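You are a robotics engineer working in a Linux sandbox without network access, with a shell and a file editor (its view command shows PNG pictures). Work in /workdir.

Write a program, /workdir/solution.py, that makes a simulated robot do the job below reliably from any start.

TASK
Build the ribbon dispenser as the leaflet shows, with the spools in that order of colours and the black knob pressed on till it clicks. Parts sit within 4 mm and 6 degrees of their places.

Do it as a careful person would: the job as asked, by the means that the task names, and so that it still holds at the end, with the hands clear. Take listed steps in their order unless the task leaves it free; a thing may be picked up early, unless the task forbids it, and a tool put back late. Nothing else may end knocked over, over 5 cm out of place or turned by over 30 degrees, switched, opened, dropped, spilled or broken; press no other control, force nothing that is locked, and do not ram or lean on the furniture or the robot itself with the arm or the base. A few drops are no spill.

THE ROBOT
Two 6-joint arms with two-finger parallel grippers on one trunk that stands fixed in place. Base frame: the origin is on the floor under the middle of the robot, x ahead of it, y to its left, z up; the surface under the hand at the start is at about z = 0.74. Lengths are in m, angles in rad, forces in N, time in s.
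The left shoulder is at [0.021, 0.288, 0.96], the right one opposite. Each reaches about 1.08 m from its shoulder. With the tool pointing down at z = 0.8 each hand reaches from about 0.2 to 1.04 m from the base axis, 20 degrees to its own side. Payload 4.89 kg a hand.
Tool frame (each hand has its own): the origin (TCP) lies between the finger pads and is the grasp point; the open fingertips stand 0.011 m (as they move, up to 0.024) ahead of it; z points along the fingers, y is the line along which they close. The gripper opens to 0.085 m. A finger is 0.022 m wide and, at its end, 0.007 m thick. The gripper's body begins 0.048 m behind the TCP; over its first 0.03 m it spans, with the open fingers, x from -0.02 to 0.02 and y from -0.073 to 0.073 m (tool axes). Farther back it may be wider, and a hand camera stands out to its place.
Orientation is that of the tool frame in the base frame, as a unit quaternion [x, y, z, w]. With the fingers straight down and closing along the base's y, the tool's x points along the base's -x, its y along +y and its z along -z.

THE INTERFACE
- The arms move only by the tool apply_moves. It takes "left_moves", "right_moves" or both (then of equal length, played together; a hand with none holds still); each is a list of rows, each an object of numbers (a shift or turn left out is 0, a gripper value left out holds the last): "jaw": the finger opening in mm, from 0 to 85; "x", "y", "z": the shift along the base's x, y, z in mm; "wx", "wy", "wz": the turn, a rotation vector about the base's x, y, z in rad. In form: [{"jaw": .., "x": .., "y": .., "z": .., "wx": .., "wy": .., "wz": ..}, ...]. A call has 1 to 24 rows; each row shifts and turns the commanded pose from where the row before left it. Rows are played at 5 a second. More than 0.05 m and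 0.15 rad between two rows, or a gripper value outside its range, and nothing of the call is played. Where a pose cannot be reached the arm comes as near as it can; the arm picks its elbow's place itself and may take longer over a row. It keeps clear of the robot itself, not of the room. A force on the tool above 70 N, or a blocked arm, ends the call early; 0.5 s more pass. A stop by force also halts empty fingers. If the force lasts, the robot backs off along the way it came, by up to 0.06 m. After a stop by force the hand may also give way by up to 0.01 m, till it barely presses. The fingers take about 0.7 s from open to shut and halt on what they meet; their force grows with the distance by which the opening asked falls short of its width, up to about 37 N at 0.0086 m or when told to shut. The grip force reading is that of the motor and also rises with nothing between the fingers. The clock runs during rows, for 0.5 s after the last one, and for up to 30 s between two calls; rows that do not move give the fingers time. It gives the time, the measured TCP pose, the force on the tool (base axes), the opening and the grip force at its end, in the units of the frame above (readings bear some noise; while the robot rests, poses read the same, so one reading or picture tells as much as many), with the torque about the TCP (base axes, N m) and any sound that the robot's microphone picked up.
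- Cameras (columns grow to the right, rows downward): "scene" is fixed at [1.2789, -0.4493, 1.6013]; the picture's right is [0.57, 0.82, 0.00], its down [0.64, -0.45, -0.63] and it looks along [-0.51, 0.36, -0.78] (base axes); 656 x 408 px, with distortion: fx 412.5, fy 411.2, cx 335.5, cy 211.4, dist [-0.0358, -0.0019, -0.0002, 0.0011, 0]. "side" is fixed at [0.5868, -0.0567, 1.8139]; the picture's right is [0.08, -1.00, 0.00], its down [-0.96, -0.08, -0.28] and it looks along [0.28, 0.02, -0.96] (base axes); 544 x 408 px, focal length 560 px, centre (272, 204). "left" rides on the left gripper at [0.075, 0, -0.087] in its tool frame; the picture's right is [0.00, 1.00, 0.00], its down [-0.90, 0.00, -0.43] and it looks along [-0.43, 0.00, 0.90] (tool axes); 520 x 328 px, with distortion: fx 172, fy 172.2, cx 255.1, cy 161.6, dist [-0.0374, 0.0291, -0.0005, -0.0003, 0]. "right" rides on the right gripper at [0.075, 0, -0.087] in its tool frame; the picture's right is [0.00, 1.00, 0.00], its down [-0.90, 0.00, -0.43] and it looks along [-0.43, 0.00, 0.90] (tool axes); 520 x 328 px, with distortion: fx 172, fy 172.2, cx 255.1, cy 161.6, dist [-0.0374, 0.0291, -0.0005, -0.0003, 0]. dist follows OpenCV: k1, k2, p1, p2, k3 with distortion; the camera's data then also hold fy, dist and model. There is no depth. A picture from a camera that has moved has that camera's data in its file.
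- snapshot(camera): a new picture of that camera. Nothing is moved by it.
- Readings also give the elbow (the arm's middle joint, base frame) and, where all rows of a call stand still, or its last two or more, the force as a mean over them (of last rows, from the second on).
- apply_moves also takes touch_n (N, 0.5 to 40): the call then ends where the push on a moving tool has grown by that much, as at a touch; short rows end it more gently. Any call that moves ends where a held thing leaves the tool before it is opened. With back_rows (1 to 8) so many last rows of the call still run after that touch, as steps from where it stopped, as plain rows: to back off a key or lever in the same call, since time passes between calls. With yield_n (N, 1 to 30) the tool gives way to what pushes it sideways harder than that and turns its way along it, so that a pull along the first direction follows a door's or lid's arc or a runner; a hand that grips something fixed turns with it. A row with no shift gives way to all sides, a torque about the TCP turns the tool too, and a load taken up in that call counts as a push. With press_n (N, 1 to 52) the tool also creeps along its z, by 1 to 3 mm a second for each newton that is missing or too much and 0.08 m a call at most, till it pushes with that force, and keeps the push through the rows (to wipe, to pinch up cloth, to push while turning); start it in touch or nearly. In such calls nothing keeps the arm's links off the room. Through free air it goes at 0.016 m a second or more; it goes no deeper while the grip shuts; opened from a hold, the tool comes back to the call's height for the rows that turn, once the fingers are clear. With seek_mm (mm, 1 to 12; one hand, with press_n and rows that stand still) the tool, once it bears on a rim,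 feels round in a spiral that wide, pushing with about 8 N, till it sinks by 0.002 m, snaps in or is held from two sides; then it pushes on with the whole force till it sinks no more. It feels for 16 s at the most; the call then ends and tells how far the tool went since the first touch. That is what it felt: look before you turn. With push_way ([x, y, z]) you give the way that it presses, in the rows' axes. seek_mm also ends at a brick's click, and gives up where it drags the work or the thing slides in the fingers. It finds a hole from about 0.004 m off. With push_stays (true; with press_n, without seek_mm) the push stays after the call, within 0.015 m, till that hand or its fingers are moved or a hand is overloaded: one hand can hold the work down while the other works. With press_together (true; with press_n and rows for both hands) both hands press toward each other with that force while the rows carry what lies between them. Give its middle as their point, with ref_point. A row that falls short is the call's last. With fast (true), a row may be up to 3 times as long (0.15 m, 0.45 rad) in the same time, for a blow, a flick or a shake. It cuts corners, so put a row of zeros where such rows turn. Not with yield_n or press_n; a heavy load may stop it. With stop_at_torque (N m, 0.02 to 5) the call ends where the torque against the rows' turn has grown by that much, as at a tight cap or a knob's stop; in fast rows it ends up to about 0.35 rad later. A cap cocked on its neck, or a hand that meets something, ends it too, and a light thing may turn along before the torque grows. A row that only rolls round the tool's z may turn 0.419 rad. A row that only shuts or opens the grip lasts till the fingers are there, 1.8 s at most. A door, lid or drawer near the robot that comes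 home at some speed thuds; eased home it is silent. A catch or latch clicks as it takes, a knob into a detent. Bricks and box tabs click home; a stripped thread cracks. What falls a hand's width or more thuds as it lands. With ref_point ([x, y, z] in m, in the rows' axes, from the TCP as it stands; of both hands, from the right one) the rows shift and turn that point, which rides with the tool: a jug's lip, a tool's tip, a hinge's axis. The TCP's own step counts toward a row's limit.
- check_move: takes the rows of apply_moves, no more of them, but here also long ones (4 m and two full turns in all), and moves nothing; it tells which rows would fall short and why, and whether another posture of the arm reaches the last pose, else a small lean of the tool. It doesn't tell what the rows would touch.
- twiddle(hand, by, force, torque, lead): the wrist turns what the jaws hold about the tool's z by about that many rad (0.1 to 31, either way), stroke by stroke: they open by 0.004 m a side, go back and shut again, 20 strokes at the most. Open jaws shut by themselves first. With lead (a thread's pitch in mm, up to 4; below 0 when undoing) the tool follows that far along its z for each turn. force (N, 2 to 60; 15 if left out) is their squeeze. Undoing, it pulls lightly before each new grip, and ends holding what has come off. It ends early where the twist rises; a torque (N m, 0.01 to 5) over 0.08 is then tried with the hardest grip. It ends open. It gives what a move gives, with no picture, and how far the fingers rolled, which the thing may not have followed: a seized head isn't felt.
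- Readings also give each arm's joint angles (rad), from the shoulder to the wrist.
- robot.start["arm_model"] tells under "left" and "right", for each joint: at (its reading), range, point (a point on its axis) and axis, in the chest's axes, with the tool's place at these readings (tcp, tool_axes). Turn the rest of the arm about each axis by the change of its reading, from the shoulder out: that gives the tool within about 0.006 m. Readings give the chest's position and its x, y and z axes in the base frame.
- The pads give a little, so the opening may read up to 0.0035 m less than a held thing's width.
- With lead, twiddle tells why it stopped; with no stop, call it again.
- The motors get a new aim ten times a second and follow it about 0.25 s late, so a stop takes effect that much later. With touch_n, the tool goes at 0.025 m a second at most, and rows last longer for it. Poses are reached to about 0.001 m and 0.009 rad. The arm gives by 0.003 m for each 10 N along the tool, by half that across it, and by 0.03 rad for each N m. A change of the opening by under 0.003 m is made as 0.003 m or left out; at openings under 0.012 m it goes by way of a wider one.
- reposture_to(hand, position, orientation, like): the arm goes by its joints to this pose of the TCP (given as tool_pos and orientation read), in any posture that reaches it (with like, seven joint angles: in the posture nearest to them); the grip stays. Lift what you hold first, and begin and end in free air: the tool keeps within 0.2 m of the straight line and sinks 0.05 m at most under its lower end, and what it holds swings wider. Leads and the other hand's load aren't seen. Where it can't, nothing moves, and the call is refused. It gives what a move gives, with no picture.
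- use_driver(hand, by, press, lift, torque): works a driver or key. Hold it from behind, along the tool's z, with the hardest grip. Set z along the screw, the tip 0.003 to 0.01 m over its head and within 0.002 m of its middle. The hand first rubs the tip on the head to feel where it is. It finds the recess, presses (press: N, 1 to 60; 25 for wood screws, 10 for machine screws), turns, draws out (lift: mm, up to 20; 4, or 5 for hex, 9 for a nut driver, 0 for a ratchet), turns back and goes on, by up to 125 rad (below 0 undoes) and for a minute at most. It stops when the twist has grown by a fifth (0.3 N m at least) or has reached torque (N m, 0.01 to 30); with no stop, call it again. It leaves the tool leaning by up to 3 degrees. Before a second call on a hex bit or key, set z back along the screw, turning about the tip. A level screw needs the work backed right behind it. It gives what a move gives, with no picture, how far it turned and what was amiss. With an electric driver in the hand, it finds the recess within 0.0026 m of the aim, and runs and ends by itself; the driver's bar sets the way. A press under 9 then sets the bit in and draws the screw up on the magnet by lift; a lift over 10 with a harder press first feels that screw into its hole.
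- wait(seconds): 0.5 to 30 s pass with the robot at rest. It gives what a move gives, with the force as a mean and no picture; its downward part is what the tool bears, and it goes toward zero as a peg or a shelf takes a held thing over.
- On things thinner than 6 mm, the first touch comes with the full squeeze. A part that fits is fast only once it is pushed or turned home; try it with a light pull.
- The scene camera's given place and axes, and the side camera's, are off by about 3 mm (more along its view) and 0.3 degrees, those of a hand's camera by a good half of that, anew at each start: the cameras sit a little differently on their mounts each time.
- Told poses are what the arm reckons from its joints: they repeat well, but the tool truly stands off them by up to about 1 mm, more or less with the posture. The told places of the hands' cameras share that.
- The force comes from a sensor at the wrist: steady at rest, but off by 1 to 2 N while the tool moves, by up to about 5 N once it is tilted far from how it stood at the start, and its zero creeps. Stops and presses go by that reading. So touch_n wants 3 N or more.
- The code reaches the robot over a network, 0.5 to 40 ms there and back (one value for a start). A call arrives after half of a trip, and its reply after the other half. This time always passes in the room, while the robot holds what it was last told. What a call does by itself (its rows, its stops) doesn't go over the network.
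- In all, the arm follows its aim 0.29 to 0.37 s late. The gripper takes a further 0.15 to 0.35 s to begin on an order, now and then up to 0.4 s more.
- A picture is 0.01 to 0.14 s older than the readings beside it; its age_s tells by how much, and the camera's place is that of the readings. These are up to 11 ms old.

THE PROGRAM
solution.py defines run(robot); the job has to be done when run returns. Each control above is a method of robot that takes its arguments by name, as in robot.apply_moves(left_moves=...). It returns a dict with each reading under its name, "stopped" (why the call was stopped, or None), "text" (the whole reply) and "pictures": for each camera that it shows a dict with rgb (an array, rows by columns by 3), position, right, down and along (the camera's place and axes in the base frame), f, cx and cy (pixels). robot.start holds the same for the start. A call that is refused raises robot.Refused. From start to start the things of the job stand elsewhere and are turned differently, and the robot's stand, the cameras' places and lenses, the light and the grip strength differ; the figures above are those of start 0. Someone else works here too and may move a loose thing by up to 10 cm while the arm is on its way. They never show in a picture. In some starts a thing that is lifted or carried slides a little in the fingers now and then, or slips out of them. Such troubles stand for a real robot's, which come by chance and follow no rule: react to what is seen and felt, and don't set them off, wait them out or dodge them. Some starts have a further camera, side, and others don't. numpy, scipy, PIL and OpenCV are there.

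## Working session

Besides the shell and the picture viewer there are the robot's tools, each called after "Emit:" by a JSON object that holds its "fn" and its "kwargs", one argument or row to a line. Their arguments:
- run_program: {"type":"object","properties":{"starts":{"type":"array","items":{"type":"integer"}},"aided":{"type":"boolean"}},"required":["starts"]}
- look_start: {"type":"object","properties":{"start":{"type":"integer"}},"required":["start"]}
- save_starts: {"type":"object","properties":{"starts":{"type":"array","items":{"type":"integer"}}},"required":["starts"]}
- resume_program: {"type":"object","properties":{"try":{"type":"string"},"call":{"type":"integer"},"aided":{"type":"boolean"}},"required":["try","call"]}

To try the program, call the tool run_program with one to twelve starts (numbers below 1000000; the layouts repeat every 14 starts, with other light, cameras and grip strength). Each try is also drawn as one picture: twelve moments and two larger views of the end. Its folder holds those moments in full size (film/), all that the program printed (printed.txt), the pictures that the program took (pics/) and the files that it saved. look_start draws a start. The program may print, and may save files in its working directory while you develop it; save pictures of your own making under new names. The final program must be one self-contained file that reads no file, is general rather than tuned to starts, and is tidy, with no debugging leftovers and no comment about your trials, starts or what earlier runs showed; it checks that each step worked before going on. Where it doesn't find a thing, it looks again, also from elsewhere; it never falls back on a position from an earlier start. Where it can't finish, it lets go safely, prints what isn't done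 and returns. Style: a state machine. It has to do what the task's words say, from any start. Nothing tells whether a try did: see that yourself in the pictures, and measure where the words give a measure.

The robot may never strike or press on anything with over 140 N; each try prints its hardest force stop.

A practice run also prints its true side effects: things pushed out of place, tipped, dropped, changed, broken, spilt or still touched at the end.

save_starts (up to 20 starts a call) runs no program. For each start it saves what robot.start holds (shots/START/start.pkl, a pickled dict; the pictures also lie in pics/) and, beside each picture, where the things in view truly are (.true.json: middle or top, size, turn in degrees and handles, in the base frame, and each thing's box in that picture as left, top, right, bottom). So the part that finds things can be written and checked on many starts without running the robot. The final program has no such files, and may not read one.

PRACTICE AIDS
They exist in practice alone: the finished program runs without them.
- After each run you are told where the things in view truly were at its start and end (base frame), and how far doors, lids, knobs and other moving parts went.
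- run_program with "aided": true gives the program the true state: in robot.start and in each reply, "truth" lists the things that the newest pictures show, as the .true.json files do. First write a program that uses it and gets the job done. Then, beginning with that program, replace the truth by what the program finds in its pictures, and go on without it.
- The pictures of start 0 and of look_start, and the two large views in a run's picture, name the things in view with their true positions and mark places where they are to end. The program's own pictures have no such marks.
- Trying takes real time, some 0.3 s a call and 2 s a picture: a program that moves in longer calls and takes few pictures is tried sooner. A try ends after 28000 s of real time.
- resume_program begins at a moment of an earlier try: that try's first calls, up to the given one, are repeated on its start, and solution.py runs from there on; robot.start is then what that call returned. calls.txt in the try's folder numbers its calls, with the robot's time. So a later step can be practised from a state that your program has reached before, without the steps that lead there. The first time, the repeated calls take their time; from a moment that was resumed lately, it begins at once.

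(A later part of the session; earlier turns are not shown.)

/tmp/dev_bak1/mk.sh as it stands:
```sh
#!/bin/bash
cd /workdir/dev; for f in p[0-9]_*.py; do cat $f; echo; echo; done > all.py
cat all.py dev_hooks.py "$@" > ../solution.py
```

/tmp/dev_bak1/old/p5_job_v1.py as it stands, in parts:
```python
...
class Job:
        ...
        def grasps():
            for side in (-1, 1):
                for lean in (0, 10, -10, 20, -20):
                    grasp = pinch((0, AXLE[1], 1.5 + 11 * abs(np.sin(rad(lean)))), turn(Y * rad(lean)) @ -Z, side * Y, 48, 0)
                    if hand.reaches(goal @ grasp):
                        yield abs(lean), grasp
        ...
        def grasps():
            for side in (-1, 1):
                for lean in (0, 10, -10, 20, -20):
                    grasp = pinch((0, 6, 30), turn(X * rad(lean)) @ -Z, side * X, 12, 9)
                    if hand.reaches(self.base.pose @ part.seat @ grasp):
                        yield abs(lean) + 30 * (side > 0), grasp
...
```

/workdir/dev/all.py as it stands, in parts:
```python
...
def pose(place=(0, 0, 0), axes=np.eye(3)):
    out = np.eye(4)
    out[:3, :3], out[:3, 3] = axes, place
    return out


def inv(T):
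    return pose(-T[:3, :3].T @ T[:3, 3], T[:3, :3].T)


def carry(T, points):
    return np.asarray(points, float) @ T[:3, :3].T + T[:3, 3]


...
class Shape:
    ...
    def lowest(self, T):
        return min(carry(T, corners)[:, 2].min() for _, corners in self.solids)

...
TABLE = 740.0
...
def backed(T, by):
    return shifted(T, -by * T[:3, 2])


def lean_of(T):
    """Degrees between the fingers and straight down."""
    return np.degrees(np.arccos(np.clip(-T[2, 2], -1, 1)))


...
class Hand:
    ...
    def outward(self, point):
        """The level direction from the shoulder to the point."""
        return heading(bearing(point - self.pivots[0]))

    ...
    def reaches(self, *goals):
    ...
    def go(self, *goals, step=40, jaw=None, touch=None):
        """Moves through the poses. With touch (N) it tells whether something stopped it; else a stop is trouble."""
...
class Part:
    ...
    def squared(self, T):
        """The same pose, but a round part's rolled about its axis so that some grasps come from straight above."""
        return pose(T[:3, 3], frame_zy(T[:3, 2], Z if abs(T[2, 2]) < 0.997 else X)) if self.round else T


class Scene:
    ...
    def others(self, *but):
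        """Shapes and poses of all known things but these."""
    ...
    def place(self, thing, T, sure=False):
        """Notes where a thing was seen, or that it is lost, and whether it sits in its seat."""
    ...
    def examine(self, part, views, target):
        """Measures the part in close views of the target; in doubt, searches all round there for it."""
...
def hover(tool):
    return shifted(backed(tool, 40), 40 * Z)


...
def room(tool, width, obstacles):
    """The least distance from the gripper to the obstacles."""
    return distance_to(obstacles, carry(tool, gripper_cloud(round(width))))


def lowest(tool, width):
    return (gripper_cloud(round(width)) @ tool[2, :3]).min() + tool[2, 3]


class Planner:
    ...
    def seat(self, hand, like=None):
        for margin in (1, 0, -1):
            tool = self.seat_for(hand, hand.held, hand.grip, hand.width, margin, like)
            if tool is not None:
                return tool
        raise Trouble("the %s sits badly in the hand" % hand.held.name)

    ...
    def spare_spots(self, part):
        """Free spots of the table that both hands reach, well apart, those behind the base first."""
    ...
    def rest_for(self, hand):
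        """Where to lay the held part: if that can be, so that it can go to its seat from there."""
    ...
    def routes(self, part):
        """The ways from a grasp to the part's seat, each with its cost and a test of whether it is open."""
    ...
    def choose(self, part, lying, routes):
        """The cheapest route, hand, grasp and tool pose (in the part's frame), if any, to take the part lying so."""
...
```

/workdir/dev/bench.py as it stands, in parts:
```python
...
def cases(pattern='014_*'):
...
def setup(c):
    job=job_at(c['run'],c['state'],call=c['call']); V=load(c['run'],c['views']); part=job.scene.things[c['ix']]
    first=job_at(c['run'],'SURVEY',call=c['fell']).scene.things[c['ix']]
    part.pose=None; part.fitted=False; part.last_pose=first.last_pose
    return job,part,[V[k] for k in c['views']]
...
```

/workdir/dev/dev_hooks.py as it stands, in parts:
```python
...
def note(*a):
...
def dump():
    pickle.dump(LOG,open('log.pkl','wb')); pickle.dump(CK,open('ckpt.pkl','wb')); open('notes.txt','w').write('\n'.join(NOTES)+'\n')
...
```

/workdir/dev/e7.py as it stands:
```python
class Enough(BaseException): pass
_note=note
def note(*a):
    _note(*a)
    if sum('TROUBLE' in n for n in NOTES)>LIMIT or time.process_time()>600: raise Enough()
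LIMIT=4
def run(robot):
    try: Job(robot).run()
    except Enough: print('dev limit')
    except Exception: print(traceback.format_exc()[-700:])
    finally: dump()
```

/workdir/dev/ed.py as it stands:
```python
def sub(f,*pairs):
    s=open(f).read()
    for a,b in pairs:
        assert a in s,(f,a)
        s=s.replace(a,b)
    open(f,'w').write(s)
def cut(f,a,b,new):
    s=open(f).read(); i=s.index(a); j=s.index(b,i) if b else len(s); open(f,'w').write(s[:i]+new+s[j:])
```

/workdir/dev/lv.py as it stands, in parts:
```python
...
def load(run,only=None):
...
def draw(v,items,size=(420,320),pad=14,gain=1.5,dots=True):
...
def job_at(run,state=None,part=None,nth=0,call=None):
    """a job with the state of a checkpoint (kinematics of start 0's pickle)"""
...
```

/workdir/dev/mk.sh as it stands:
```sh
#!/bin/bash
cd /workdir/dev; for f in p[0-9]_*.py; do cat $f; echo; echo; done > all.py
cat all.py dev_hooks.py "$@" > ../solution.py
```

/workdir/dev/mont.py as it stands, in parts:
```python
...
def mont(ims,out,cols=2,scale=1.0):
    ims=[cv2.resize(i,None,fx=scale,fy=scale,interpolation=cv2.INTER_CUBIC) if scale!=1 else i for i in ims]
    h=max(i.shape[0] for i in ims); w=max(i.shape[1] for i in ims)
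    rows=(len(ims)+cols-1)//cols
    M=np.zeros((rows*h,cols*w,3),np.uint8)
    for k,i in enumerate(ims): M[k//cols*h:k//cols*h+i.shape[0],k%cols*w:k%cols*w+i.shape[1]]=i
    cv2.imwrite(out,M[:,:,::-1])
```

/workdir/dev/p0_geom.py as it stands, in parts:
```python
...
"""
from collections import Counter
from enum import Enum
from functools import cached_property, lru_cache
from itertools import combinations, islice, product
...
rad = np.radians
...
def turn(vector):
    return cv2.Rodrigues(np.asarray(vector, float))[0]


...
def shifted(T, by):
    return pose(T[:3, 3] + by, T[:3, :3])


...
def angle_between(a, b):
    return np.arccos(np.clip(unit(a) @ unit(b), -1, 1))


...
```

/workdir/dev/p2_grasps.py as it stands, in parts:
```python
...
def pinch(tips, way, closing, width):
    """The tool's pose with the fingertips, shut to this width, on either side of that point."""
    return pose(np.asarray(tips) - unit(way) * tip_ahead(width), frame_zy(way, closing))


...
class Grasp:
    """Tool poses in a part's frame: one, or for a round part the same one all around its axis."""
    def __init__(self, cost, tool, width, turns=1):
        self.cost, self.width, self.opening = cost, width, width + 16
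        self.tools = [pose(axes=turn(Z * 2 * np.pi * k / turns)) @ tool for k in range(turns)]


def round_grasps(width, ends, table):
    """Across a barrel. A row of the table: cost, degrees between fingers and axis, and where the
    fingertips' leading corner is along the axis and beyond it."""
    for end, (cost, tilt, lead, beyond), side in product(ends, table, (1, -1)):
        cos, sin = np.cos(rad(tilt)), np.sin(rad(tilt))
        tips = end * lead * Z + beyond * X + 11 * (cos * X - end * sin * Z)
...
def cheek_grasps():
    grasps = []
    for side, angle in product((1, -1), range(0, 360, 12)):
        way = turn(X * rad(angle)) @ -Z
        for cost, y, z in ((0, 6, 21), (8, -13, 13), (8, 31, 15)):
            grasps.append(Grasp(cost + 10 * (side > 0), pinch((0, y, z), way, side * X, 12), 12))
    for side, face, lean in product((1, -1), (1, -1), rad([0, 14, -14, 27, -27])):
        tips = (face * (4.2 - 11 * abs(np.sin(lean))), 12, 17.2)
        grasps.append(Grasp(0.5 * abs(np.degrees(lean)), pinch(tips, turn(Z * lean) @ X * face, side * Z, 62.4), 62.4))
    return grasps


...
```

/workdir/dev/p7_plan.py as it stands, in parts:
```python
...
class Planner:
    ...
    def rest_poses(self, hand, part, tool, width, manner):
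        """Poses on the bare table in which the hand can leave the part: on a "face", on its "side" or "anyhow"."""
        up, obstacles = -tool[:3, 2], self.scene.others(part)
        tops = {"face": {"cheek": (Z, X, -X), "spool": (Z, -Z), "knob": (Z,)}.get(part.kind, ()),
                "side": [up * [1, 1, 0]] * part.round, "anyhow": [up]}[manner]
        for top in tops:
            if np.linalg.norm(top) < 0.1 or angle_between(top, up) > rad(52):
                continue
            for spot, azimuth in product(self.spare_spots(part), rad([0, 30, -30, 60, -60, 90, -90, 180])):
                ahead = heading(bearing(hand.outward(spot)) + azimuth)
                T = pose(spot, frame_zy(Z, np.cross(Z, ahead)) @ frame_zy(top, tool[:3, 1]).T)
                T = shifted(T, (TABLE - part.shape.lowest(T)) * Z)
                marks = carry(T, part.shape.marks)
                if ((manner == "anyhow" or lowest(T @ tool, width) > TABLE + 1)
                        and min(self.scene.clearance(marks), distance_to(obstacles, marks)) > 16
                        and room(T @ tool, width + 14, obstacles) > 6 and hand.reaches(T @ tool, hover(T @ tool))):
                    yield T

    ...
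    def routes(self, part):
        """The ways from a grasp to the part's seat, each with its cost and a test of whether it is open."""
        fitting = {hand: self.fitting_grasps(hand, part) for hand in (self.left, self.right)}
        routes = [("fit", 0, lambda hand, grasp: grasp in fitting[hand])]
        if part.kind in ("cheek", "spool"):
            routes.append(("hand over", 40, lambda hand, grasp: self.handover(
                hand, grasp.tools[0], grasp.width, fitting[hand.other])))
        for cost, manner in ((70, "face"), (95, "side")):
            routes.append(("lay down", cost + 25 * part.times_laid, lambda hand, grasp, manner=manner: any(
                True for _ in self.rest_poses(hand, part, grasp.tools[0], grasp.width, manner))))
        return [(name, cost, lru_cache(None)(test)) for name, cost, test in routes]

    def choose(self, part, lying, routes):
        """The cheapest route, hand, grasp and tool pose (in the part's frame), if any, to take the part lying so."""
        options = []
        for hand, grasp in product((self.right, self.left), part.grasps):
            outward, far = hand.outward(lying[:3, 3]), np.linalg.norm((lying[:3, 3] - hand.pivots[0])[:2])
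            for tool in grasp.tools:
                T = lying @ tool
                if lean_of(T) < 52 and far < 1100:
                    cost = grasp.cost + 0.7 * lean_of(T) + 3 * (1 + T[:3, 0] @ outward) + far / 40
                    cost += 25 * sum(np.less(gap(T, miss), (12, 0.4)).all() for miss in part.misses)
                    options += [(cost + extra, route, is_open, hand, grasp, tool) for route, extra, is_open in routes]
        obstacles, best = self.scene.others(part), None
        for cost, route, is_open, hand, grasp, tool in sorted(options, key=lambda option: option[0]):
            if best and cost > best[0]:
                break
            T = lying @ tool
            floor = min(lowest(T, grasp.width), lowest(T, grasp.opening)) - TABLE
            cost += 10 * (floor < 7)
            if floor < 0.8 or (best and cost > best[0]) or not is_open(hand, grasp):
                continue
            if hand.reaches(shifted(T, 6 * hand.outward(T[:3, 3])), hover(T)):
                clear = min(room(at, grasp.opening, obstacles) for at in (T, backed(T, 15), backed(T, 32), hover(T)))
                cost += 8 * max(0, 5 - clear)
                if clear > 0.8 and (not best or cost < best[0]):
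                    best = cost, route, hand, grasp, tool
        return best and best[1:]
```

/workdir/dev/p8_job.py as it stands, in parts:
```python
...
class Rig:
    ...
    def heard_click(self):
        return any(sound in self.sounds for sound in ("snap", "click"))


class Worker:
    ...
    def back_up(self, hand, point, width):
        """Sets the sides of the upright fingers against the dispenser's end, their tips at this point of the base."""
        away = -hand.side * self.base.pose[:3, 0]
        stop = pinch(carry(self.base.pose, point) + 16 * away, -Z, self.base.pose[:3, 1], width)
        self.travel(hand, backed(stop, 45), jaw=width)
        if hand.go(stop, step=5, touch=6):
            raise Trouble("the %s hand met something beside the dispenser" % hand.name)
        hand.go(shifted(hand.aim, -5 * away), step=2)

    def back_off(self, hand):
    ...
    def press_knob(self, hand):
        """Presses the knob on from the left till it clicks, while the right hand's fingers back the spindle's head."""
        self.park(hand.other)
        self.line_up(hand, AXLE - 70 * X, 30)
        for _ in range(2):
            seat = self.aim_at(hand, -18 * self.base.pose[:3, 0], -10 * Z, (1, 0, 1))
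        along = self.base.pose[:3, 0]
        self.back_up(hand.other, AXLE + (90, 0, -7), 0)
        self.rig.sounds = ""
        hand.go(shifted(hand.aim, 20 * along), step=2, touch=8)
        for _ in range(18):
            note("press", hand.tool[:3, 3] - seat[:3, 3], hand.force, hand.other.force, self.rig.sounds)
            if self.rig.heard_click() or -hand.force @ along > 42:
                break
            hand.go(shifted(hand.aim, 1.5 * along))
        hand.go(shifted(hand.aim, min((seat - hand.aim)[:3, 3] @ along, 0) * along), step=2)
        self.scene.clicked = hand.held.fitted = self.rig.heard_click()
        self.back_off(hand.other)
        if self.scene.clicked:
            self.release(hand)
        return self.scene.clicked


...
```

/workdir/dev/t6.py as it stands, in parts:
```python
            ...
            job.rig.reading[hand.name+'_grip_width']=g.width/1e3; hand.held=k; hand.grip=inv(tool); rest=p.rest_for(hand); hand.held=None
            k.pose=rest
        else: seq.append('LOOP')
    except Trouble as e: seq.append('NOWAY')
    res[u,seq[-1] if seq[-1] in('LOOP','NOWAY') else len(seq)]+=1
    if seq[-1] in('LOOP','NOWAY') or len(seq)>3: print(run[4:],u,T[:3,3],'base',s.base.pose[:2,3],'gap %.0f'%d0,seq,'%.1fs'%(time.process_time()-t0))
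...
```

```bash
cd /workdir/dev && cat > t10.py <<'E'
from bench import *
C=[c for c in cases('014_*') if c['state']=='INSPECT']; a=int(sys.argv[1]); out=[]
for c in C[a::2]:
    job,part,V=setup(c); job.scene.examine(part,V,part.last_pose[:3,3])
    c['poses']=[t.pose for t in job.scene.things]; out.append(c)
pickle.dump(out,open('/tmp/drops%d.pkl'%a,'wb'))
E
(./py t10.py 0 & ./py t10.py 1; wait) 2>&1 | tail
cat > t11.py <<'E'
from bench import *
import time
C=sorted(pickle.load(open('/tmp/drops0.pkl','rb'))+pickle.load(open('/tmp/drops1.pkl','rb')),key=lambda c:(c['run'],c['call']))
def plan_seq(job,k):
    p=job.plan; seq=[]; k.misses=[]; k.times_laid=0
    for step in range(6):
        k.pose=k.squared(k.pose); c=p.choose(k,k.pose,p.routes(k))
        if not c: return seq+['NOWAY']
        route,hand,g,tool=c
        seq.append('%s%s w%.0f lean%.0f'%(route[:4],hand.name[0],g.width,lean_of(k.pose@tool)))
        if route!='lay down': return seq
        k.times_laid+=1
        job.rig.reading[hand.name+'_grip_width']=g.width/1e3; hand.held=k; hand.grip=inv(tool); rest=p.rest_for(hand); hand.held=None
        if rest is None: return seq+['NOREST']
        k.pose=p.settled(k,rest) if hasattr(p,'settled') else rest
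    return seq+['LOOP']
def case_job(c):
    job=job_at(c['run'],c['state'],call=c['call']); part=job.scene.things[c['ix']]
    part.fitted=False; job.scene.place(part,c['poses'][c['ix']]); return job,part
if __name__=='__main__':
  for c in C:
    job,part=case_job(c)
    if len(sys.argv)>1 and part.kind not in sys.argv[1]: continue
    if part.pose is None: print(c['run'],part.name,'LOST'); continue
    T=inv(job.base.pose)@part.pose; t0=time.process_time()
    print(c['run'][9:],part.name,T[:3,3],'up',T[2,:3]*10,'fitted' if part.fitted else plan_seq(job,part),'%.0fs'%(time.process_time()-t0),flush=True)
E
./py t11.py
```

```text
100 left cheek [-67.6  -8.6  11.8] up [-9.8  1.9 -0.2] ['handl w62 lean10'] 1s
101 spool 4 [-146.3  -15.8   -9.8] up [ 0.5  0.1 10. ] ['handl w52 lean3'] 1s
101 spindle [187.8  14.7  -6.5] up [10.  -0.8  0.5] ['fitr w24 lean3'] 0s
101 guide bar [104.2 -39.5 -10.2] up [ 9.9 -1.6 -0.1] ['fitr w12 lean0'] 0s
102 right cheek [154.7  32.6 -10.9] up [-9.6 -0.1  2.8] ['NOWAY'] 0s
103 right cheek [129.9 -54.1  21.2] up [-0.1  3.8 -9.2] ['NOWAY'] 1s
104 left cheek [-14.2  69.8   1.3] up [ 9.2 -3.8 -0.3] ['lay r w62 lean4', 'handr w62 lean14'] 5s
104 spool 3 [-132.9  240.3   -9.9] up [ 0.1  0.  10. ] ['handl w52 lean26'] 3s
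104 spindle [242.3  41.1  -3.7] up [10.   0.1  0.5] ['fitr w24 lean3'] 0s
105 spool 3 [-345.   105.3   -2.8] up [-0. -0. 10.] ['handl w52 lean0'] 0s
105 spindle [200.4  26.8  -4.7] up [10.  -0.   0.4] ['lay r w12 lean2', 'fitr w24 lean0'] 2s
105 knob [104.4 217.4  -4.5] up [10.  -0.4 -0.5] ['lay r w25 lean47', 'fitl w25 lean25'] 3s
106 spool 3 [-16.9 -82.5   1.1] up [ 3.6 -2.   9.1] ['handl w52 lean1'] 0s
106 spindle [195.   17.3  -6. ] up [10.   0.6  0.4] ['fitr w24 lean3'] 0s
106 knob [-41.4  89.1  -9.7] up [ -0.2  -0.1 -10. ] ['lay l w25 lean45', 'fitl w25 lean0'] 5s
107 left cheek [ 3.4 89.1 23.6] up [  0.  -10.    0.1] ['NOWAY'] 3s
108 spool 4 [-127.1   32.6    4. ] up [10.  -0.   0.3] ['fitl w52 lean15'] 0s
108 spindle [204.9  24.   -6. ] up [10.  -0.3  0.5] ['fitr w24 lean3'] 0s
108 knob [ 83.2 127.9  -7. ] up [-8.1 -5.9  0.2] ['lay r w25 lean1', 'fitl w25 lean15'] 1s
108 guide bar [208.3   0.2   1.5] up [9.6 2.6 1.4] ['fitr w12 lean8'] 0s
109 left cheek [207.4 136.6  -0.7] up [-0.  0. 10.] ['fitr w12 lean0'] 0s
109 spool 5 [-108.6   11.9    3.7] up [ 6.2 -1.4  7.8] ['fitl w52 lean26'] 1s
110 spool 2 [-154.9    5.4   -8.3] up [ 0.3  0.2 10. ] ['handl w52 lean2'] 0s
110 spool 5 [-306.3  120.6   -2.9] up [-1.9  0.2  9.8] ['handl w52 lean1'] 0s
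110 spindle [213.9 -18.4  -4.9] up [10.  -0.7  0.4] ['NOWAY'] 3s
111 left cheek [195.1  74.5  -0.8] up [ 0.   0.1 10. ] ['fitr w12 lean0'] 1s
111 spool 5 [-228.    46.3   -2.4] up [ 0.2  0.  10. ] ['handl w52 lean1'] 0s
111 knob [115.4 132.6  -8.4] up [ 0.1 -0.3 10. ] ['fitl w25 lean46'] 1s
111 knob [  5.7 201.3  -4.6] up [10.   0.  -0.5] ['lay r w25 lean42', 'fitl w25 lean15'] 9s
```

```bash
cd /workdir/dev && cat > t12.py <<'E'
from t11 import *
for key in sys.argv[1:]:
  for c in C:
    job,part=case_job(c)
    if c['run'][9:]+part.kind!=key: continue
    p=job.plan; part.pose=part.squared(part.pose); routes=p.routes(part); obs=job.scene.others(part); print(key,part.pose[:3,3],'spots',len(p.spare_spots(part)))
    rows=[]
    for hand,g in product(job.hands,part.grasps):
        for tool in g.tools:
            T=part.pose@tool
            if lean_of(T)>=52: continue
            floor=min(lowest(T,g.width),lowest(T,g.opening))-TABLE
            clear=min(room(at,g.opening,obs) for at in (T,backed(T,15),backed(T,32),hover(T)))
            if floor>-4 and clear>-5 and hand.reaches(T,hover(T)):
                rows.append((-min(clear,floor),hand.name,g.width,round(lean_of(T)),round(floor,1),round(clear,1),[n for n,_,t in routes if t(hand,g)],tool[:3,2]*10))
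    for r in sorted(rows,key=lambda r:r[0])[:14]: print('  ',*r[1:])
E
./py t12.py 102cheek 103cheek 107cheek 110spindle
```

```text
102cheek [ 798.9 -183.4  748.9] spots 8
   left 62.4 21 -1.3 12.2 ['hand over', 'lay down'] [9.7 2.4 0. ]
   left 62.4 31 -1.4 10.3 ['lay down'] [8.9 4.5 0. ]
   left 62.4 21 -1.6 12.2 ['hand over', 'lay down'] [9.7 2.4 0. ]
   right 62.4 21 -1.6 12.2 ['hand over', 'lay down'] [9.7 2.4 0. ]
   right 62.4 22 -1.6 12.8 ['hand over', 'lay down'] [ 9.7 -2.4  0. ]
   left 62.4 31 -1.7 10.3 ['lay down'] [8.9 4.5 0. ]
   right 62.4 31 -1.7 10.3 ['lay down'] [8.9 4.5 0. ]
   right 62.4 17 -1.7 12.8 ['hand over', 'lay down'] [10.  0.  0.]
   right 62.4 17 -1.8 13.3 ['hand over', 'lay down'] [10.  0.  0.]
   right 62.4 22 -1.9 12.8 ['hand over', 'lay down'] [ 9.7 -2.4  0. ]
103cheek [ 709. -127.  781.] spots 8
   left 12 49 30.3 26.5 [] [ 0.  -9.5  3.1]
   left 12 49 30.3 26.5 [] [ 0.  -9.5  3.1]
   right 12 49 30.3 26.5 [] [ 0.  -9.5  3.1]
   left 12 37 32.1 25.2 [] [ 0.  -8.7  5. ]
   left 12 37 32.1 25.2 [] [ 0.  -8.7  5. ]
   right 12 37 32.1 25.2 [] [ 0.  -8.7  5. ]
   right 12 37 32.1 25.2 [] [ 0.  -8.7  5. ]
   left 12 25 34.1 24.2 [] [ 0.  -7.4  6.7]
   left 12 25 34.1 24.2 [] [ 0.  -7.4  6.7]
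   right 12 25 34.1 24.2 [] [ 0.  -7.4  6.7]
   right 12 25 34.1 24.2 [] [ 0.  -7.4  6.7]
   left 12 13 36.4 22.6 [] [ 0.  -5.9  8.1]
   left 12 13 36.4 22.6 [] [ 0.  -5.9  8.1]
   right 12 13 36.4 22.6 [] [ 0.  -5.9  8.1]
107cheek [855.2 -71.8 783.6] spots 8
   right 12 6 36.4 39.4 [] [0.  9.9 1. ]
   right 12 6 36.4 39.4 [] [0.  9.9 1. ]
   right 12 6 55.4 35.9 [] [0.  9.9 1. ]
   right 12 6 55.4 35.9 [] [0.  9.9 1. ]
   left 12 30 50.9 34.7 [] [0.  8.7 5. ]
   right 12 30 50.9 34.7 [] [0.  8.7 5. ]
   left 12 30 50.9 34.7 [] [0.  8.7 5. ]
   right 12 30 50.9 34.7 [] [0.  8.7 5. ]
   left 12 18 34.1 35.7 [] [0.  9.5 3.1]
   left 12 18 34.1 35.7 [] [0.  9.5 3.1]
   right 12 18 34.1 35.7 [] [0.  9.5 3.1]
   right 12 18 34.1 35.7 [] [0.  9.5 3.1]
   left 12 18 53.1 33.8 [] [0.  9.5 3.1]
   right 12 18 53.1 33.8 [] [0.  9.5 3.1]
110spindle [ 746.8 -212.8  753.9] spots 8
   right 12 15 3.1 0.8 ['lay down'] [-2.6 -9.7 -0. ]
   right 12 15 3.4 0.8 ['lay down'] [-2.6 -9.7 -0. ]
   right 12 30 -0.0 -0.7 ['lay down'] [-5.  -8.7 -0. ]
   left 24 30 0.5 -1.1 ['lay down'] [ 5.  -8.7 -0. ]
   left 24 30 0.9 -1.1 ['lay down'] [ 5.  -8.7 -0. ]
   right 24 30 0.5 -1.1 ['fit', 'lay down'] [ 5.  -8.7 -0. ]
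   right 24 30 0.9 -1.1 ['fit', 'lay down'] [ 5.  -8.7 -0. ]
   right 12 30 0.3 -1.3 ['lay down'] [-5.  -8.7 -0. ]
   left 12 2 8.1 -1.5 ['lay down'] [ -0. -10.  -0.]
   right 12 2 8.1 -1.5 ['lay down'] [ -0. -10.  -0.]
   right 12 2 8.1 -1.5 ['lay down'] [ -0. -10.  -0.]
   right 12 30 -1.5 1.2 ['lay down'] [-5.  -8.7 -0. ]
   right 12 37 -1.3 -1.7 ['lay down'] [-4.5 -7.8 -4.2]
   right 24 30 0.5 -1.8 ['fit', 'lay down'] [-5.  -8.7 -0. ]
```

```bash
cd /workdir/dev && python3 - <<'E'
from ed import *
sub('p2_grasps.py',
("""        self.tools = [pose(axes=turn(Z * 2 * np.pi * k / turns)) @ tool for k in range(turns)]
""","""        self.tools = [pose(axes=turn(Z * 2 * np.pi * k / turns)) @ tool for k in range(turns)]

    def narrowed(self):
        \"\"\"The same with the fingers opened less, for tight places.\"\"\"
        twin = copy(self)
        twin.opening -= 8
        return twin
"""),
("""    for side, face, lean in product((1, -1), (1, -1), rad([0, 14, -14, 27, -27])):
        tips = (face * (4.2 - 11 * abs(np.sin(lean))), 12, 17.2)
        grasps.append(Grasp(0.5 * abs(np.degrees(lean)), pinch(tips, turn(Z * lean) @ X * face, side * Z, 62.4), 62.4))
""","""    for side, face, lean, (cost, depth) in product((1, -1), (1, -1), (0, 14, -14, 27, -27), ((0, 4.2), (25, 0.5))):
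        tips = (face * (depth - 11 * abs(np.sin(rad(lean)))), 12, 17.2)
        grasps.append(Grasp(cost + abs(lean) / 2, pinch(tips, turn(Z * rad(lean)) @ X * face, side * Z, 62.4), 62.4))
"""))
sub('p0_geom.py',("from collections import Counter\n","from collections import Counter\nfrom copy import copy\n"))
sub('p7_plan.py',
("""        \"\"\"Poses on the bare table in which the hand can leave the part: on a "face", on its "side" or "anyhow".\"\"\"
""","""        \"\"\"Poses on the bare table in which the hand can leave the part: on a "face", on its "side" or "anyhow".
        A cheek gets onto its side by being let go aslant.\"\"\"
"""),
(""""side": [up * [1, 1, 0]] * part.round, "anyhow": [up]}[manner]""",""""side": [up * [1, 1, 0]] if part.round else [up + 0.8 * X, up - 0.8 * X], "anyhow": [up]}[manner]"""),
("""((70, "face"), (95, "side")):""","""((70, "face"), (95, "side"), (160, "anyhow")):"""),
("""            if hand.reaches(shifted(T, 6 * hand.outward(T[:3, 3])), hover(T)):
                clear = min(room(at, grasp.opening, obstacles) for at in (T, backed(T, 15), backed(T, 32), hover(T)))
                cost += 8 * max(0, 5 - clear)
                if clear > 0.8 and (not best or cost < best[0]):
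                    best = cost, route, hand, grasp, tool
""","""            if hand.reaches(shifted(T, 6 * hand.outward(T[:3, 3])), hover(T)):
                for extra, opened in ((0, grasp), (24, grasp.narrowed())):
                    clear = min(room(at, opened.opening, obstacles) for at in (T, backed(T, 15), backed(T, 32), hover(T)))
                    total = cost + extra + 8 * max(0, 5 - clear) + 100 * (clear < 0.8)
                    if clear > -2 and (not best or total < best[0]):
                        best = total, route, hand, opened, tool
                    if clear > 2:
                        break
"""))
E
./mk.sh e7.py
python3 - <<'E'
s=open('/workdir/dev/t11.py').read()
s=s.replace("k.pose=p.settled(k,rest) if hasattr(p,'settled') else rest","""k.pose=rest
        if k.kind=='cheek' and .2<abs(rest[2,0])<.9:
            seq[-1]+=' topple'; top=X*np.sign(rest[2,0]); R=turn(np.cross(rest[:3,:3]@top,Z)/np.linalg.norm(np.cross(rest[:3,:3]@top,Z))*angle_between(rest[:3,:3]@top,Z))
            T=pose(rest[:3,3],R@rest[:3,:3]); k.pose=shifted(T,(TABLE-k.shape.lowest(T))*Z)""")
open('/workdir/dev/t11.py','w').write(s)
E
./py t11.py cheek,spindle
```

```text
100 left cheek [-67.6  -8.6  11.8] up [-9.8  1.9 -0.2] ['handl w62 lean10'] 1s
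101 spindle [187.8  14.7  -6.5] up [10.  -0.8  0.5] ['fitr w24 lean3'] 0s
102 right cheek [154.7  32.6 -10.9] up [-9.6 -0.1  2.8] ['handr w62 lean17'] 1s
103 right cheek [129.9 -54.1  21.2] up [-0.1  3.8 -9.2] ['lay r w12 lean1 topple', 'handr w62 lean14'] 2s
104 left cheek [-14.2  69.8   1.3] up [ 9.2 -3.8 -0.3] ['lay r w62 lean4', 'handr w62 lean14'] 3s
104 spindle [242.3  41.1  -3.7] up [10.   0.1  0.5] ['fitr w24 lean3'] 0s
105 spindle [200.4  26.8  -4.7] up [10.  -0.   0.4] ['lay r w12 lean2', 'fitr w24 lean0'] 2s
106 spindle [195.   17.3  -6. ] up [10.   0.6  0.4] ['fitr w24 lean3'] 0s
107 left cheek [ 3.4 89.1 23.6] up [  0.  -10.    0.1] ['lay r w12 lean6 topple', 'handl w62 lean0'] 4s
108 spindle [204.9  24.   -6. ] up [10.  -0.3  0.5] ['fitr w24 lean3'] 0s
109 left cheek [207.4 136.6  -0.7] up [-0.  0. 10.] ['fitr w12 lean0'] 0s
110 spindle [213.9 -18.4  -4.9] up [10.  -0.7  0.4] ['lay r w12 lean15', 'fitr w24 lean0'] 3s
111 left cheek [195.1  74.5  -0.8] up [ 0.   0.1 10. ] ['fitr w12 lean0'] 0s
```

```bash
cd /workdir/dev && grep -v -e settle -e "^[0-9/]* base " ../runs/014_start109/notes.txt | awk -F/ '$1>=660' | cut -c1-170 | head -90
```

```text
663/148 TROUBLE right hand: stopped in row 14 (left hand): the held thing left the tool; the commanded pose is now the measured one
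663/148 == RECOVER spool 5 #427
668/148 TROUBLE left hand: the spool 5 has slipped out
668/148 == RECOVER spool 5 #429
671/148 == SURVEY spool 5 #430
689/150 confirm base s0.57 w0.52 t0.8 n2940 at [765.8 -25.7 758.8] v141 d [ 0.1  0.8 -1.6] [-0.1 -0.1  0.3]
689/150 confirm spool 5 s0.10 w0.03 t0.1 n123 at [774.9 123.6 852.8] v141 d [ 0.3 -1.5 -0.5] [ 1.   3.2 -4.5]
689/150 confirm spindle s0.62 w0.39 t1.0 n642 at [ 827.  -313.1  759.7] v141 d [ 0.1 -0.1  0.5] [ 0.4  0.1 -0. ]
689/150 confirm knob s0.75 w0.67 t1.0 n268 at [ 709.6 -275.6  751.6] v141 d [-0.  -0.  -0.1] [ 0.2 -0.3 -0. ]
689/151 confirm guide bar s0.56 w0.48 t1.0 n292 at [ 771.4 -313.4  760.7] v141 d [-0.1  0.   1.2] [ 0.8 -9.6  0.1]
689/153   found spool s0.72 w0.52 t1.0 n891 at [776.2  83.3 762.7] v141
689/153 == AUDIT spool 5 #445
701/155 confirm base s0.63 w0.59 t0.8 n3869 at [765.8 -26.5 759.5] v144 d [-0.  -0.7  0.6] [-0.2  0.7 -0.5]
701/155 confirm left cheek s0.76 w0.59 t0.9 n320 at [766.3  44.3 760. ] v144 d [0.5 0.3 0.8] [ 0.5 -0.5  0.1]
701/155 confirm right cheek s0.88 w0.76 t1.0 n465 at [767.6 -97.3 759.1] v144 d [ 0.4 -0.5 -0.7] [-0.1 -0.  -0.1]
701/155 confirm spool 1 s0.65 w0.58 t0.9 n467 at [781.7  26.5 785.2] v144 d [-0.5  0.3 -0.5] [-1.1 -0.2  0. ]
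701/155 confirm spool 2 s0.66 w0.58 t0.9 n503 at [781.8   1.2 784.9] v144 d [-0.6  1.2 -0.8] [ 1.4 -0.5  0.4]
701/156 confirm spool 3 s0.72 w0.58 t0.8 n515 at [781.7 -25.6 784.9] v144 d [-1.1  0.6 -1. ] [ 0.2 -0.5 -0.1]
701/156 confirm spool 4 s0.60 w0.47 t0.9 n546 at [782.1 -52.1 785.5] v144 d [-0.9  0.3 -0.5] [ 0.3  1.1 -0.1]
701/156 == NEXT spool 5 #451
701/156 == INSPECT spool 5 #451
715/156 confirm spool 5 s0.85 w0.83 t0.9 n927 at [776.5  82.3 762.8] v147 d [ 0.3 -1.   0.1] [-6.3  1.6 -1.2]
715/156 == TAKE spool 5 #458
715/157 choose fit left
720/157 spool 5 s0.75 w0.59 n270 at [776.4  83.  762.6] v148 d [-0.1  0.7 -0.2] [ 2.4  0.1 -0.6]
722/157 spool 5 s0.76 w0.63 n543 at [776.5  82.7 762.7] v149 d [ 0.1 -0.3  0.1] [-0.9 -0.   0.2]
727/157 closed spool 5 51.7 [1.4 2.1 3.4] [ 0.1  0.6 -0.1] lean 27
729/157 == FIT spool 5 #467
732/158 DROP spool 5 6 [781.5 -32.1 876.6]
732/158 TROUBLE left hand: the spool 5 has slipped out
732/158 == RECOVER spool 5 #469
736/158 == SURVEY spool 5 #470
754/159 confirm base s0.59 w0.49 t0.9 n2450 at [765.2 -26.  759.1] v156 d [-0.6  0.4 -0.4] [0.2 0.1 0.8]
754/159 confirm spool 5 s0.12 w0.06 t0.3 n64 at [780.1 -32.3 876.2] v156 d [-1.4 -0.3 -0.4] [ 0.1 -0.5  1.7]
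754/159 confirm spindle s0.65 w0.63 t1.0 n541 at [ 826.6 -312.3  759.6] v156 d [-0.4  0.8 -0.1] [-1. -0.  0.]
754/160 confirm knob s0.73 w0.64 t1.0 n395 at [ 708.1 -275.   748.3] v156 d [-1.5  0.6 -3.4] [ 2.  -0.3 -0.3]
754/160 confirm guide bar s0.60 w0.44 t1.0 n417 at [ 770.9 -312.7  758.6] v156 d [-0.5  0.7 -2.1] [ 0.8  0.  -0.1]
754/162 == AUDIT spool 5 #485
766/164 confirm base s0.55 w0.52 t0.9 n3398 at [765.2 -26.6 760.1] v159 d [-0.  -0.6  1. ] [ 0.1 -0.  -0.4]
766/164 confirm left cheek s0.64 w0.55 t0.8 n239 at [764.5  43.4 760.5] v159 d [-0.2 -0.4  0.3] [-0.1 -0.1 -0.1]
766/164 confirm right cheek s0.87 w0.80 t1.0 n461 at [767.3 -97.6 759.7] v159 d [ 0.2 -0.6 -0.4] [-0.7 -0.1 -0.4]
766/164 confirm spool 1 s0.33 w0.26 t0.9 n220 at [780.7  27.9 786. ] v159 d [-0.5  1.8 -0.5] [0.6 0.1 2.2]
766/165 confirm spool 2 s0.41 w0.30 t0.6 n332 at [781.    0.5 785.8] v159 d [-0.7  0.6 -0.7] [ 1.9  0.1 -0.1]
766/165 confirm spool 3 s0.65 w0.50 t0.8 n529 at [780.9 -26.2 785.9] v159 d [-1.2  0.2 -0.6] [-0.4 -2.2 -0.5]
766/165 confirm spool 4 s0.55 w0.45 t0.9 n502 at [781.4 -52.2 786.4] v159 d [-1.2  0.3 -0.1] [ 0.  -0.3 -0.2]
766/165 confirm spool 5 s0.17 w0.13 t0.2 n185 at [782.  -31.3 876.3] v159 d [ 0.5  0.8 -0.3] [ 2.1 -0.1  0.8]
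766/165 == NEXT spool 5 #491
766/165 == INSPECT spool 1 #491
780/166 confirm spool 1 s0.31 w0.24 t0.8 n214 at [780.3  26.3 785.5] v162 d [-1.   0.3 -1. ] [-4.5 -0.1 -0.1]
780/167 TROUBLE the spool 1 is not where it was
780/167 == RECOVER spool 1 #498
785/167 == SURVEY spool 1 #499
804/168 confirm base s0.61 w0.45 t0.9 n2195 at [765.1 -26.1 759.4] v169 d [-0.1  0.5 -0.7] [-0.1 -0.   0.2]
804/168 confirm spool 1 s0.36 w0.25 t0.7 n245 at [780.   25.2 785.8] v169 d [-1.3 -0.9 -0.7] [-6.2 -0.1  1. ]
804/168 confirm spool 2 s0.47 w0.34 t0.7 n199 at [780.7   0.6 786.5] v169 d [-1.   0.7 -0. ] [2.3 0.  0.2]
804/168 confirm spool 5 s0.12 w0.08 t0.3 n65 at [780.7 -31.8 876.2] v169 d [-0.8  0.3 -0.4] [-0.  -0.9  3.3]
804/168 confirm spindle s0.55 w0.41 t1.0 n453 at [ 826.3 -312.7  758.7] v169 d [-0.3 -0.4 -0.9] [ 0.1 -0.   0. ]
804/168 confirm knob s0.75 w0.60 t1.0 n402 at [ 708.1 -274.9  748.4] v169 d [0.  0.1 0.2] [-0.3  0.5  0.2]
804/169 confirm guide bar s0.64 w0.51 t1.0 n442 at [ 771.  -312.4  758.9] v169 d [0.  0.3 0.3] [-0.1  0.   0. ]
804/171 == AUDIT spool 1 #514
815/171 confirm base s0.60 w0.59 t0.9 n3039 at [765.1 -26.6 759.9] v172 d [ 0.1 -0.5  0.5] [ 0.1  0.1 -0.2]
815/171 confirm left cheek s0.49 w0.47 t0.5 n258 at [763.7  44.4 759.1] v172 d [-1.   0.6 -0.9] [0.9 1.3 0.5]
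815/172 confirm right cheek s0.84 w0.79 t1.0 n448 at [767.2 -98.  759.2] v172 d [ 0.1 -0.9 -0.6] [-1.1  0.  -0.6]
815/172 confirm spool 1 s0.30 w0.25 t0.9 n280 at [781.   27.  784.9] v172 d [-0.2  1.  -1.7] [-3.3 -0.   2.9]
815/172 confirm spool 2 s0.40 w0.27 t0.6 n321 at [781.2   0.6 785.6] v172 d [-0.5  0.7 -0.9] [2.2 0.1 0.4]
815/172 confirm spool 3 s0.61 w0.47 t0.7 n498 at [781.2 -26.4 785.4] v172 d [-1.  -0.1 -0.8] [-1.1 -1.8 -0.6]
815/172 confirm spool 4 s0.57 w0.45 t0.9 n525 at [781.6 -52.3 786.3] v172 d [-1.   0.3  0.1] [-0.1  1.9  0. ]
815/172 confirm spool 5 s0.15 w0.10 t0.2 n159 at [781.  -31.7 875.6] v172 d [-0.4  0.3 -0.9] [ 1.4  0.2 -0.6]
815/172 == NEXT spool 1 #520
815/172 == INSPECT left cheek #520
828/173 confirm left cheek s0.76 w0.68 t0.9 n393 at [764.   43.9 758.1] v175 d [-0.6  0.1 -1.9] [-0.2 -0.2  0.1]
828/173 == NEXT left cheek #527
828/173 == INSPECT spool 1 #527
836/173 confirm spool 1 s0.34 w0.23 t0.8 n227 at [780.4  26.7 784.7] v178 d [-0.9  0.7 -1.8] [-2.3 -0.   0.3]
836/174 TROUBLE the spool 1 is not where it was
836/174 == RECOVER spool 1 #533
841/174 == SURVEY spool 1 #534
857/175 confirm base s0.56 w0.44 t0.8 n2547 at [765.1 -25.7 759. ] v185 d [-0.   1.  -0.9] [ 0.  -0.4  0.2]
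857/175 confirm spool 1 s0.38 w0.27 t1.0 n220 at [780.6  26.9 786.7] v185 d [-0.7  0.8  0.1] [-5.6 -0.1  2.4]
857/175 confirm spool 2 s0.40 w0.34 t0.6 n209 at [781.4  -0.7 785.9] v185 d [-0.3 -0.5 -0.6] [10.7  0.2 -3.9]
857/176 confirm spool 5 s0.14 w0.02 t0.1 n147 at [780.4 -29.9 875.2] v185 d [-1.1  2.2 -1.4] [ 5.7 -0.3  1.9]
857/176 confirm spindle s0.70 w0.61 t1.0 n568 at [ 826.8 -312.8  760.2] v185 d [ 0.5 -0.1  1.5] [-0.5 -0.  -0.1]
857/176 confirm knob s0.70 w0.52 t1.0 n376 at [ 710.2 -275.   751.6] v185 d [ 2.1 -0.1  3.2] [-1.1 -2.5  0.1]
857/176 confirm guide bar s0.54 w0.42 t1.0 n409 at [ 772.5 -313.8  758.7] v185 d [ 1.5 -1.5 -0.2] [-0.6 -5.  -0.2]
857/179 == AUDIT spool 1 #549
870/180 confirm base s0.61 w0.59 t0.9 n3082 at [765.1 -26.5 760. ] v188 d [ 0.  -0.8  1. ] [-0.   0.3 -0.2]
870/180 confirm left cheek s0.51 w0.48 t0.5 n266 at [764.   44.  759.6] v188 d [-0.6  0.1 -0.5] [0.5 0.7 0.1]
870/180 confirm right cheek s0.84 w0.83 t1.0 n416 at [767.2 -97.2 759.4] v188 d [ 0.2 -0.3 -0.5] [-0.1 -0.1 -0. ]
870/180 confirm spool 1 s0.32 w0.28 t0.9 n294 at [780.7  27.2 784.6] v188 d [-0.5  1.1 -1.9] [-4.6 -0.   3.5]
870/180 confirm spool 2 s0.40 w0.28 t0.6 n319 at [781.1   0.4 785.4] v188 d [-0.6  0.5 -1.1] [ 1.  -0.   0.1]
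```

```bash
cd /workdir/dev && cat > t13.py <<'E'
from t11 import *
run='014_start109'; job=job_at(run,'SURVEY',call=470); V=load(run,[157,158,159]); V=V[157:160]; part=job.scene.things[8]
VERBOSE[0]=1
print([t['centre'] for t in V[0].log['truth'] if 'red' in t['name']])
t0=time.process_time(); job.scene.examine(part,V,part.last_pose[:3,3]); print(time.process_time()-t0)
if part.pose is not None:
    print(part.pose[:3,2]); mont([draw(v,[(part.shape,part.pose)],pad=40) for v in V],'/workdir/v/a.png',3)
    print(plan_seq(job,part))
E
./py t13.py
```

```text
[[0.777, 0.016, 0.823]]
confirm spool 5 s0.17 w0.13 t0.2 n185 [782.  -31.3 876.3]  
  found spool 5 s0.81 w0.76 t0.9 n864 [778.   16.6 823.4] 
5.978651662
[ 0. -0.  1.]
['handl w52 lean2']
```

View /workdir/v/a.png

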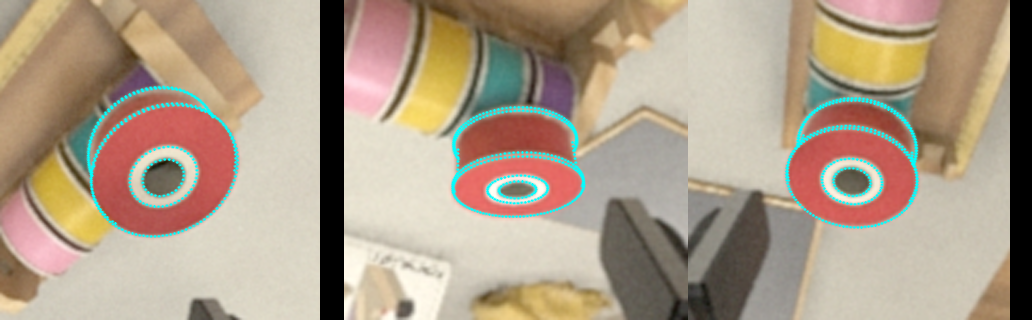

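```bash
cd /workdir/runs && for d in 013_* 014_*; do grep -A3 "held knob" $d/notes.txt >/dev/null && { echo -n "$d: "; grep " press " $d/notes.txt | awk 'NR==1{print} END{print NR, $0}' | cut -c1-110 | tr '\n' '|'; echo; }; done; grep -B12 -A12 "FIT knob" 013_start16/notes.txt | cut -c1-150 | tail -20; grep -A22 "held spindle" 013_start16/notes.txt | tail -22 | cut -c1-150
```

```text
013_start14: 760/122 press [0.  0.5 0.4] [ 1.1  7.3 -1.1] [ 0.1 -6.8 -0.3] |5 764/122 press [ 0.5 -2.9  0.9] [-0.4 15.2  1. ] [  0.2 -11.9  -0.5] heard: snap|
013_start16: 708/129 press [0.4 0.2 0. ] [ 2.5 -1.  -1.1] [ 0.5 -0.2  0. ] |10 715/129 press [ 1.6 -5.7  1.3] [ 1.2 15.2  0.1] [  1.1 -12.5  -0.2] heard: snap|
013_start17: 747/117 press [0.4 0.8 0.2] [-1.9  4.3  0.3] [ 0.2 -0.4  0.7] |11 755/118 press [ 1.3 -6.4  1.5] [-3.  21.6  0.7] [  0.3 -13.6   0. ] heard: snap|
013_start18: 759/138 press [-0.7  4.1  0.4] [-0.8  3.8  3.1] [-0.2 -1.6  0.2] |14 770/139 press [ 0.4 -6.2  1.8] [-1.9 26.4  4.2] [  0.  -18.1   0.3] heard: snap|
013_start19: 722/129 press [0.2 0.1 0.6] [-0.8  2.6  0.4] [ 0.9 -5.1  0.5] |7 727/129 press [ 0.8 -4.8  0.9] [ 0.7 14.7  0.9] [  1.2 -13.4   0.3] heard: snap|
013_start20: 775/124 press [-0.6 -0.3 -0. ] [-1.1  0.4 -0.6] [-0.5  0.7 -1. ] |11 784/124 press [ 0.6 -7.4  1.4] [-0.1 18.   1.1] [ -0.2 -13.4   0. ] heard: snap|
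013_start25: 874/157 press [ 3.  -0.7  0.9] [-1.4  6.6 -0.1] [ 0.3 -4.2  0.6] |8 880/157 press [ 3.5 -5.5  1.7] [-1.3 20.4  2.1] [  0.2 -13.2   1.1] heard: snap|
013_start26: 738/111 press [-0.3  0.1  0.3] [0.2 0.3 2.2] [ 0.5 -2.   0.8] |10 746/112 press [-0.2 -6.1  0.9] [ 0.6 16.7  4. ] [  0.6 -14.4   0.7] heard: snap|
014_start101: 912/177 press [ 0.6  3.  -0. ] [-1.  -0.2 -0.4] [ 0.3 -0.3 -0.1] |12 922/177 press [ 1.9 -4.8  0.7] [-2.5 20.6  1.8] [  0.6 -14.9  -0.5] heard: snap|
014_start104: 1081/268 press [-0.6  0.6 -0. ] [-2.9  2.6 -0.9] [ 1.  -3.4  0.5] |9 1088/268 press [ 1.3 -5.   0.9] [-4.  17.1  2.5] [  1.  -13.3   0.3] heard: snap|
014_start105: 1049/187 press [0.2 0.9 0.3] [0.4 2.4 4.2] [-0.7 -1.2  0. ] |9 1056/187 press [ 1.  -4.4  1.2] [-0.9 16.1  5.4] [-0.6 -9.9  0.4] heard: snap|
014_start106: 1212/192 press [-0.4 12.2  0.8] [-0.7  4.3 -0.5] [-1.2  0.   0.1] |18 1227/193 press [ 0.6 -2.4  1.7] [-1.6 29.5  0.5] [ -1.6 -23.8   1.5] |
014_start108: 977/208 press [ 0.6  0.9 -0.5] [0.3 0.6 0.2] [ 0.  -0.6  0.1] |7 982/208 press [ 1.7 -3.7  0.5] [-0.4  7.4 -1.4] [ 0.5 -5.5 -0.1] heard: snap|
014_start110: 1172/233 press [ 0.2 -0.4  0.8] [-2.2  1.8  1.5] [ 0.9 -0.1  0.8] |10 1180/233 press [ 1.1 -7.1  1.2] [-3.3 17.   2.8] [  0.6 -11.9   0.9] heard: snap|
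014_start111: 1194/234 press [-0.1  0.5  0.4] [1.2 6.3 1.4] [-0.4 -5.1 -0.4] |8 1200/234 press [ 1.1 -4.6  1.2] [-0.9 20.5  5.3] [ -1.1 -14.9   0.5] heard: snap|
663/118 knob s0.88 w0.83 n160 at [ 660.7 -293.3  749.6] v131 d [-1.3  0.7 -0.1] [ 0.2 -0.2 -0.1]
664/118 knob s0.89 w0.85 n318 at [ 660.9 -293.4  749.6] v132 d [ 0.2 -0.1 -0. ] [ 0.3  0.4 -0.3]
665/118    settle [0.4 1.3 1.6]
666/118    settle [ 1.2  0.5 -0.1]
667/118    settle [0.1 0.  1.1]
668/118    settle [ 0.1  0.  -0.1]
671/118 closed knob 24.3 [ 1.  -0.6 -0.6] [-1.2 -0.4  0.1] lean 24
673/118 == FIT knob #447
682/121 base s0.63 w0.53 n1091 at [803.  -47.1 758.8] v133 d [-1.1  0.4 -0.7] [ 0.3 -0.2  0. ]
682/123 base s0.62 w0.59 n1472 at [804.3 -47.9 760.2] v134 d [ 1.3 -0.7  1.4] [-0.2 -0.1 -0. ]
682/124 held knob s0.72 w0.62 t0.9 n196 at [813.1  67.  784.1] v134 d [-0.   2.1 -0.3] [ 0.2 -0.  -0.1]
688/124    settle [0.  0.  1.1]
688/124    settle [-0.1  0.   0.2]
688/125 base s0.65 w0.55 n1114 at [802.7 -47.8 758.6] v135 d [-0.3 -0.7 -0.2] [ 0.2 -0.1 -0.1]
688/128 base s0.59 w0.55 n1382 at [804.4 -47.8 760. ] v136 d [ 1.7 -0.   1.4] [-0.3  0.   0.1]
688/129 held knob s0.74 w0.65 t0.9 n190 at [812.9  57.7 784.9] v136 d [-0.1  0.1 -0.3] [-0.1 -0.2 -0.2]
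694/129    settle [0.4 0.  0.7]
695/129    settle [0.4 0.  0.9]
696/129    settle [ 0.3  0.  -0.2]
697/129    settle [ 0.3  0.  -0.1]
598/111    settle [-0.2 -0.  -0.1]
611/111 push 6 -2.9 [-1.1  2.9  0.3] [ 0.7 -0.1 -0.1]
627/111 push 6 -1.2 [-0.1  1.2  0.6] [ 0.3 -1.4  0. ]
630/111 == CHECK spindle #420
630/111 base s0.66 w0.60 n880 at [803.7 -47.9 759.6] v123 d [ 0.3  0.1 -0.3] [-0.  -0.3  0.4]
630/113 base s0.40 w0.33 n392 at [802.3 -48.7 760.3] v124 d [-1.4 -0.9  0.6] [ 0.1 -0.  -0. ]
630/113 == AUDIT spindle #422
643/115 confirm base s0.60 w0.56 t0.9 n3891 at [804.  -47.5 759.5] v127 d [ 0.4  0.3 -0.1] [0.2 0.2 0.1]
643/115 == NEXT spindle #429
643/115 == INSPECT knob #429
653/115 confirm knob s0.85 w0.81 t1.0 n448 at [ 662.1 -294.   749.7] v130 d [ 0.4  0.3 -1.8] [ 0.8  1.5 -3.5]
653/118   found knob s0.85 w0.81 t1.0 n448 at [ 662.1 -294.   749.7] v130
653/118   found knob s0.57 w0.41 t0.8 n307 at [ 846.1 -233.3  758.7] v130
653/118 == TAKE knob #435
653/118 choose fit left cost 51
663/118 knob s0.88 w0.83 n160 at [ 660.7 -293.3  749.6] v131 d [-1.3  0.7 -0.1] [ 0.2 -0.2 -0.1]
664/118 knob s0.89 w0.85 n318 at [ 660.9 -293.4  749.6] v132 d [ 0.2 -0.1 -0. ] [ 0.3  0.4 -0.3]
665/118    settle [0.4 1.3 1.6]
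666/118    settle [ 1.2  0.5 -0.1]
667/118    settle [0.1 0.  1.1]
668/118    settle [ 0.1  0.  -0.1]
671/118 closed knob 24.3 [ 1.  -0.6 -0.6] [-1.2 -0.4  0.1] lean 24
```

```bash
cd /workdir/dev && python3 - <<'E'
from ed import *
sub('p8_job.py',
("carry(self.base.pose, point) + 16 * away","carry(self.base.pose, point) + 23 * away"),
("""        hand.go(shifted(hand.aim, -5 * away), step=2)
""","""        hand.go(shifted(hand.aim, -12 * away), step=2)
"""),
("""        for _ in range(18):
            note("press", hand.tool[:3, 3] - seat[:3, 3], hand.force, hand.other.force, self.rig.sounds)
            if self.rig.heard_click() or -hand.force @ along > 42:
                break
""","""        on_tip = (seat - hand.tool)[:3, 3] @ along < 8
        for _ in range(18):
            note("press", hand.tool[:3, 3] - seat[:3, 3], hand.force, hand.other.force, self.rig.sounds)
            if not on_tip or self.rig.heard_click() or -hand.force @ along > 42:
                break
"""))
E
./mk.sh e9.py
```

```text
(no output)
```

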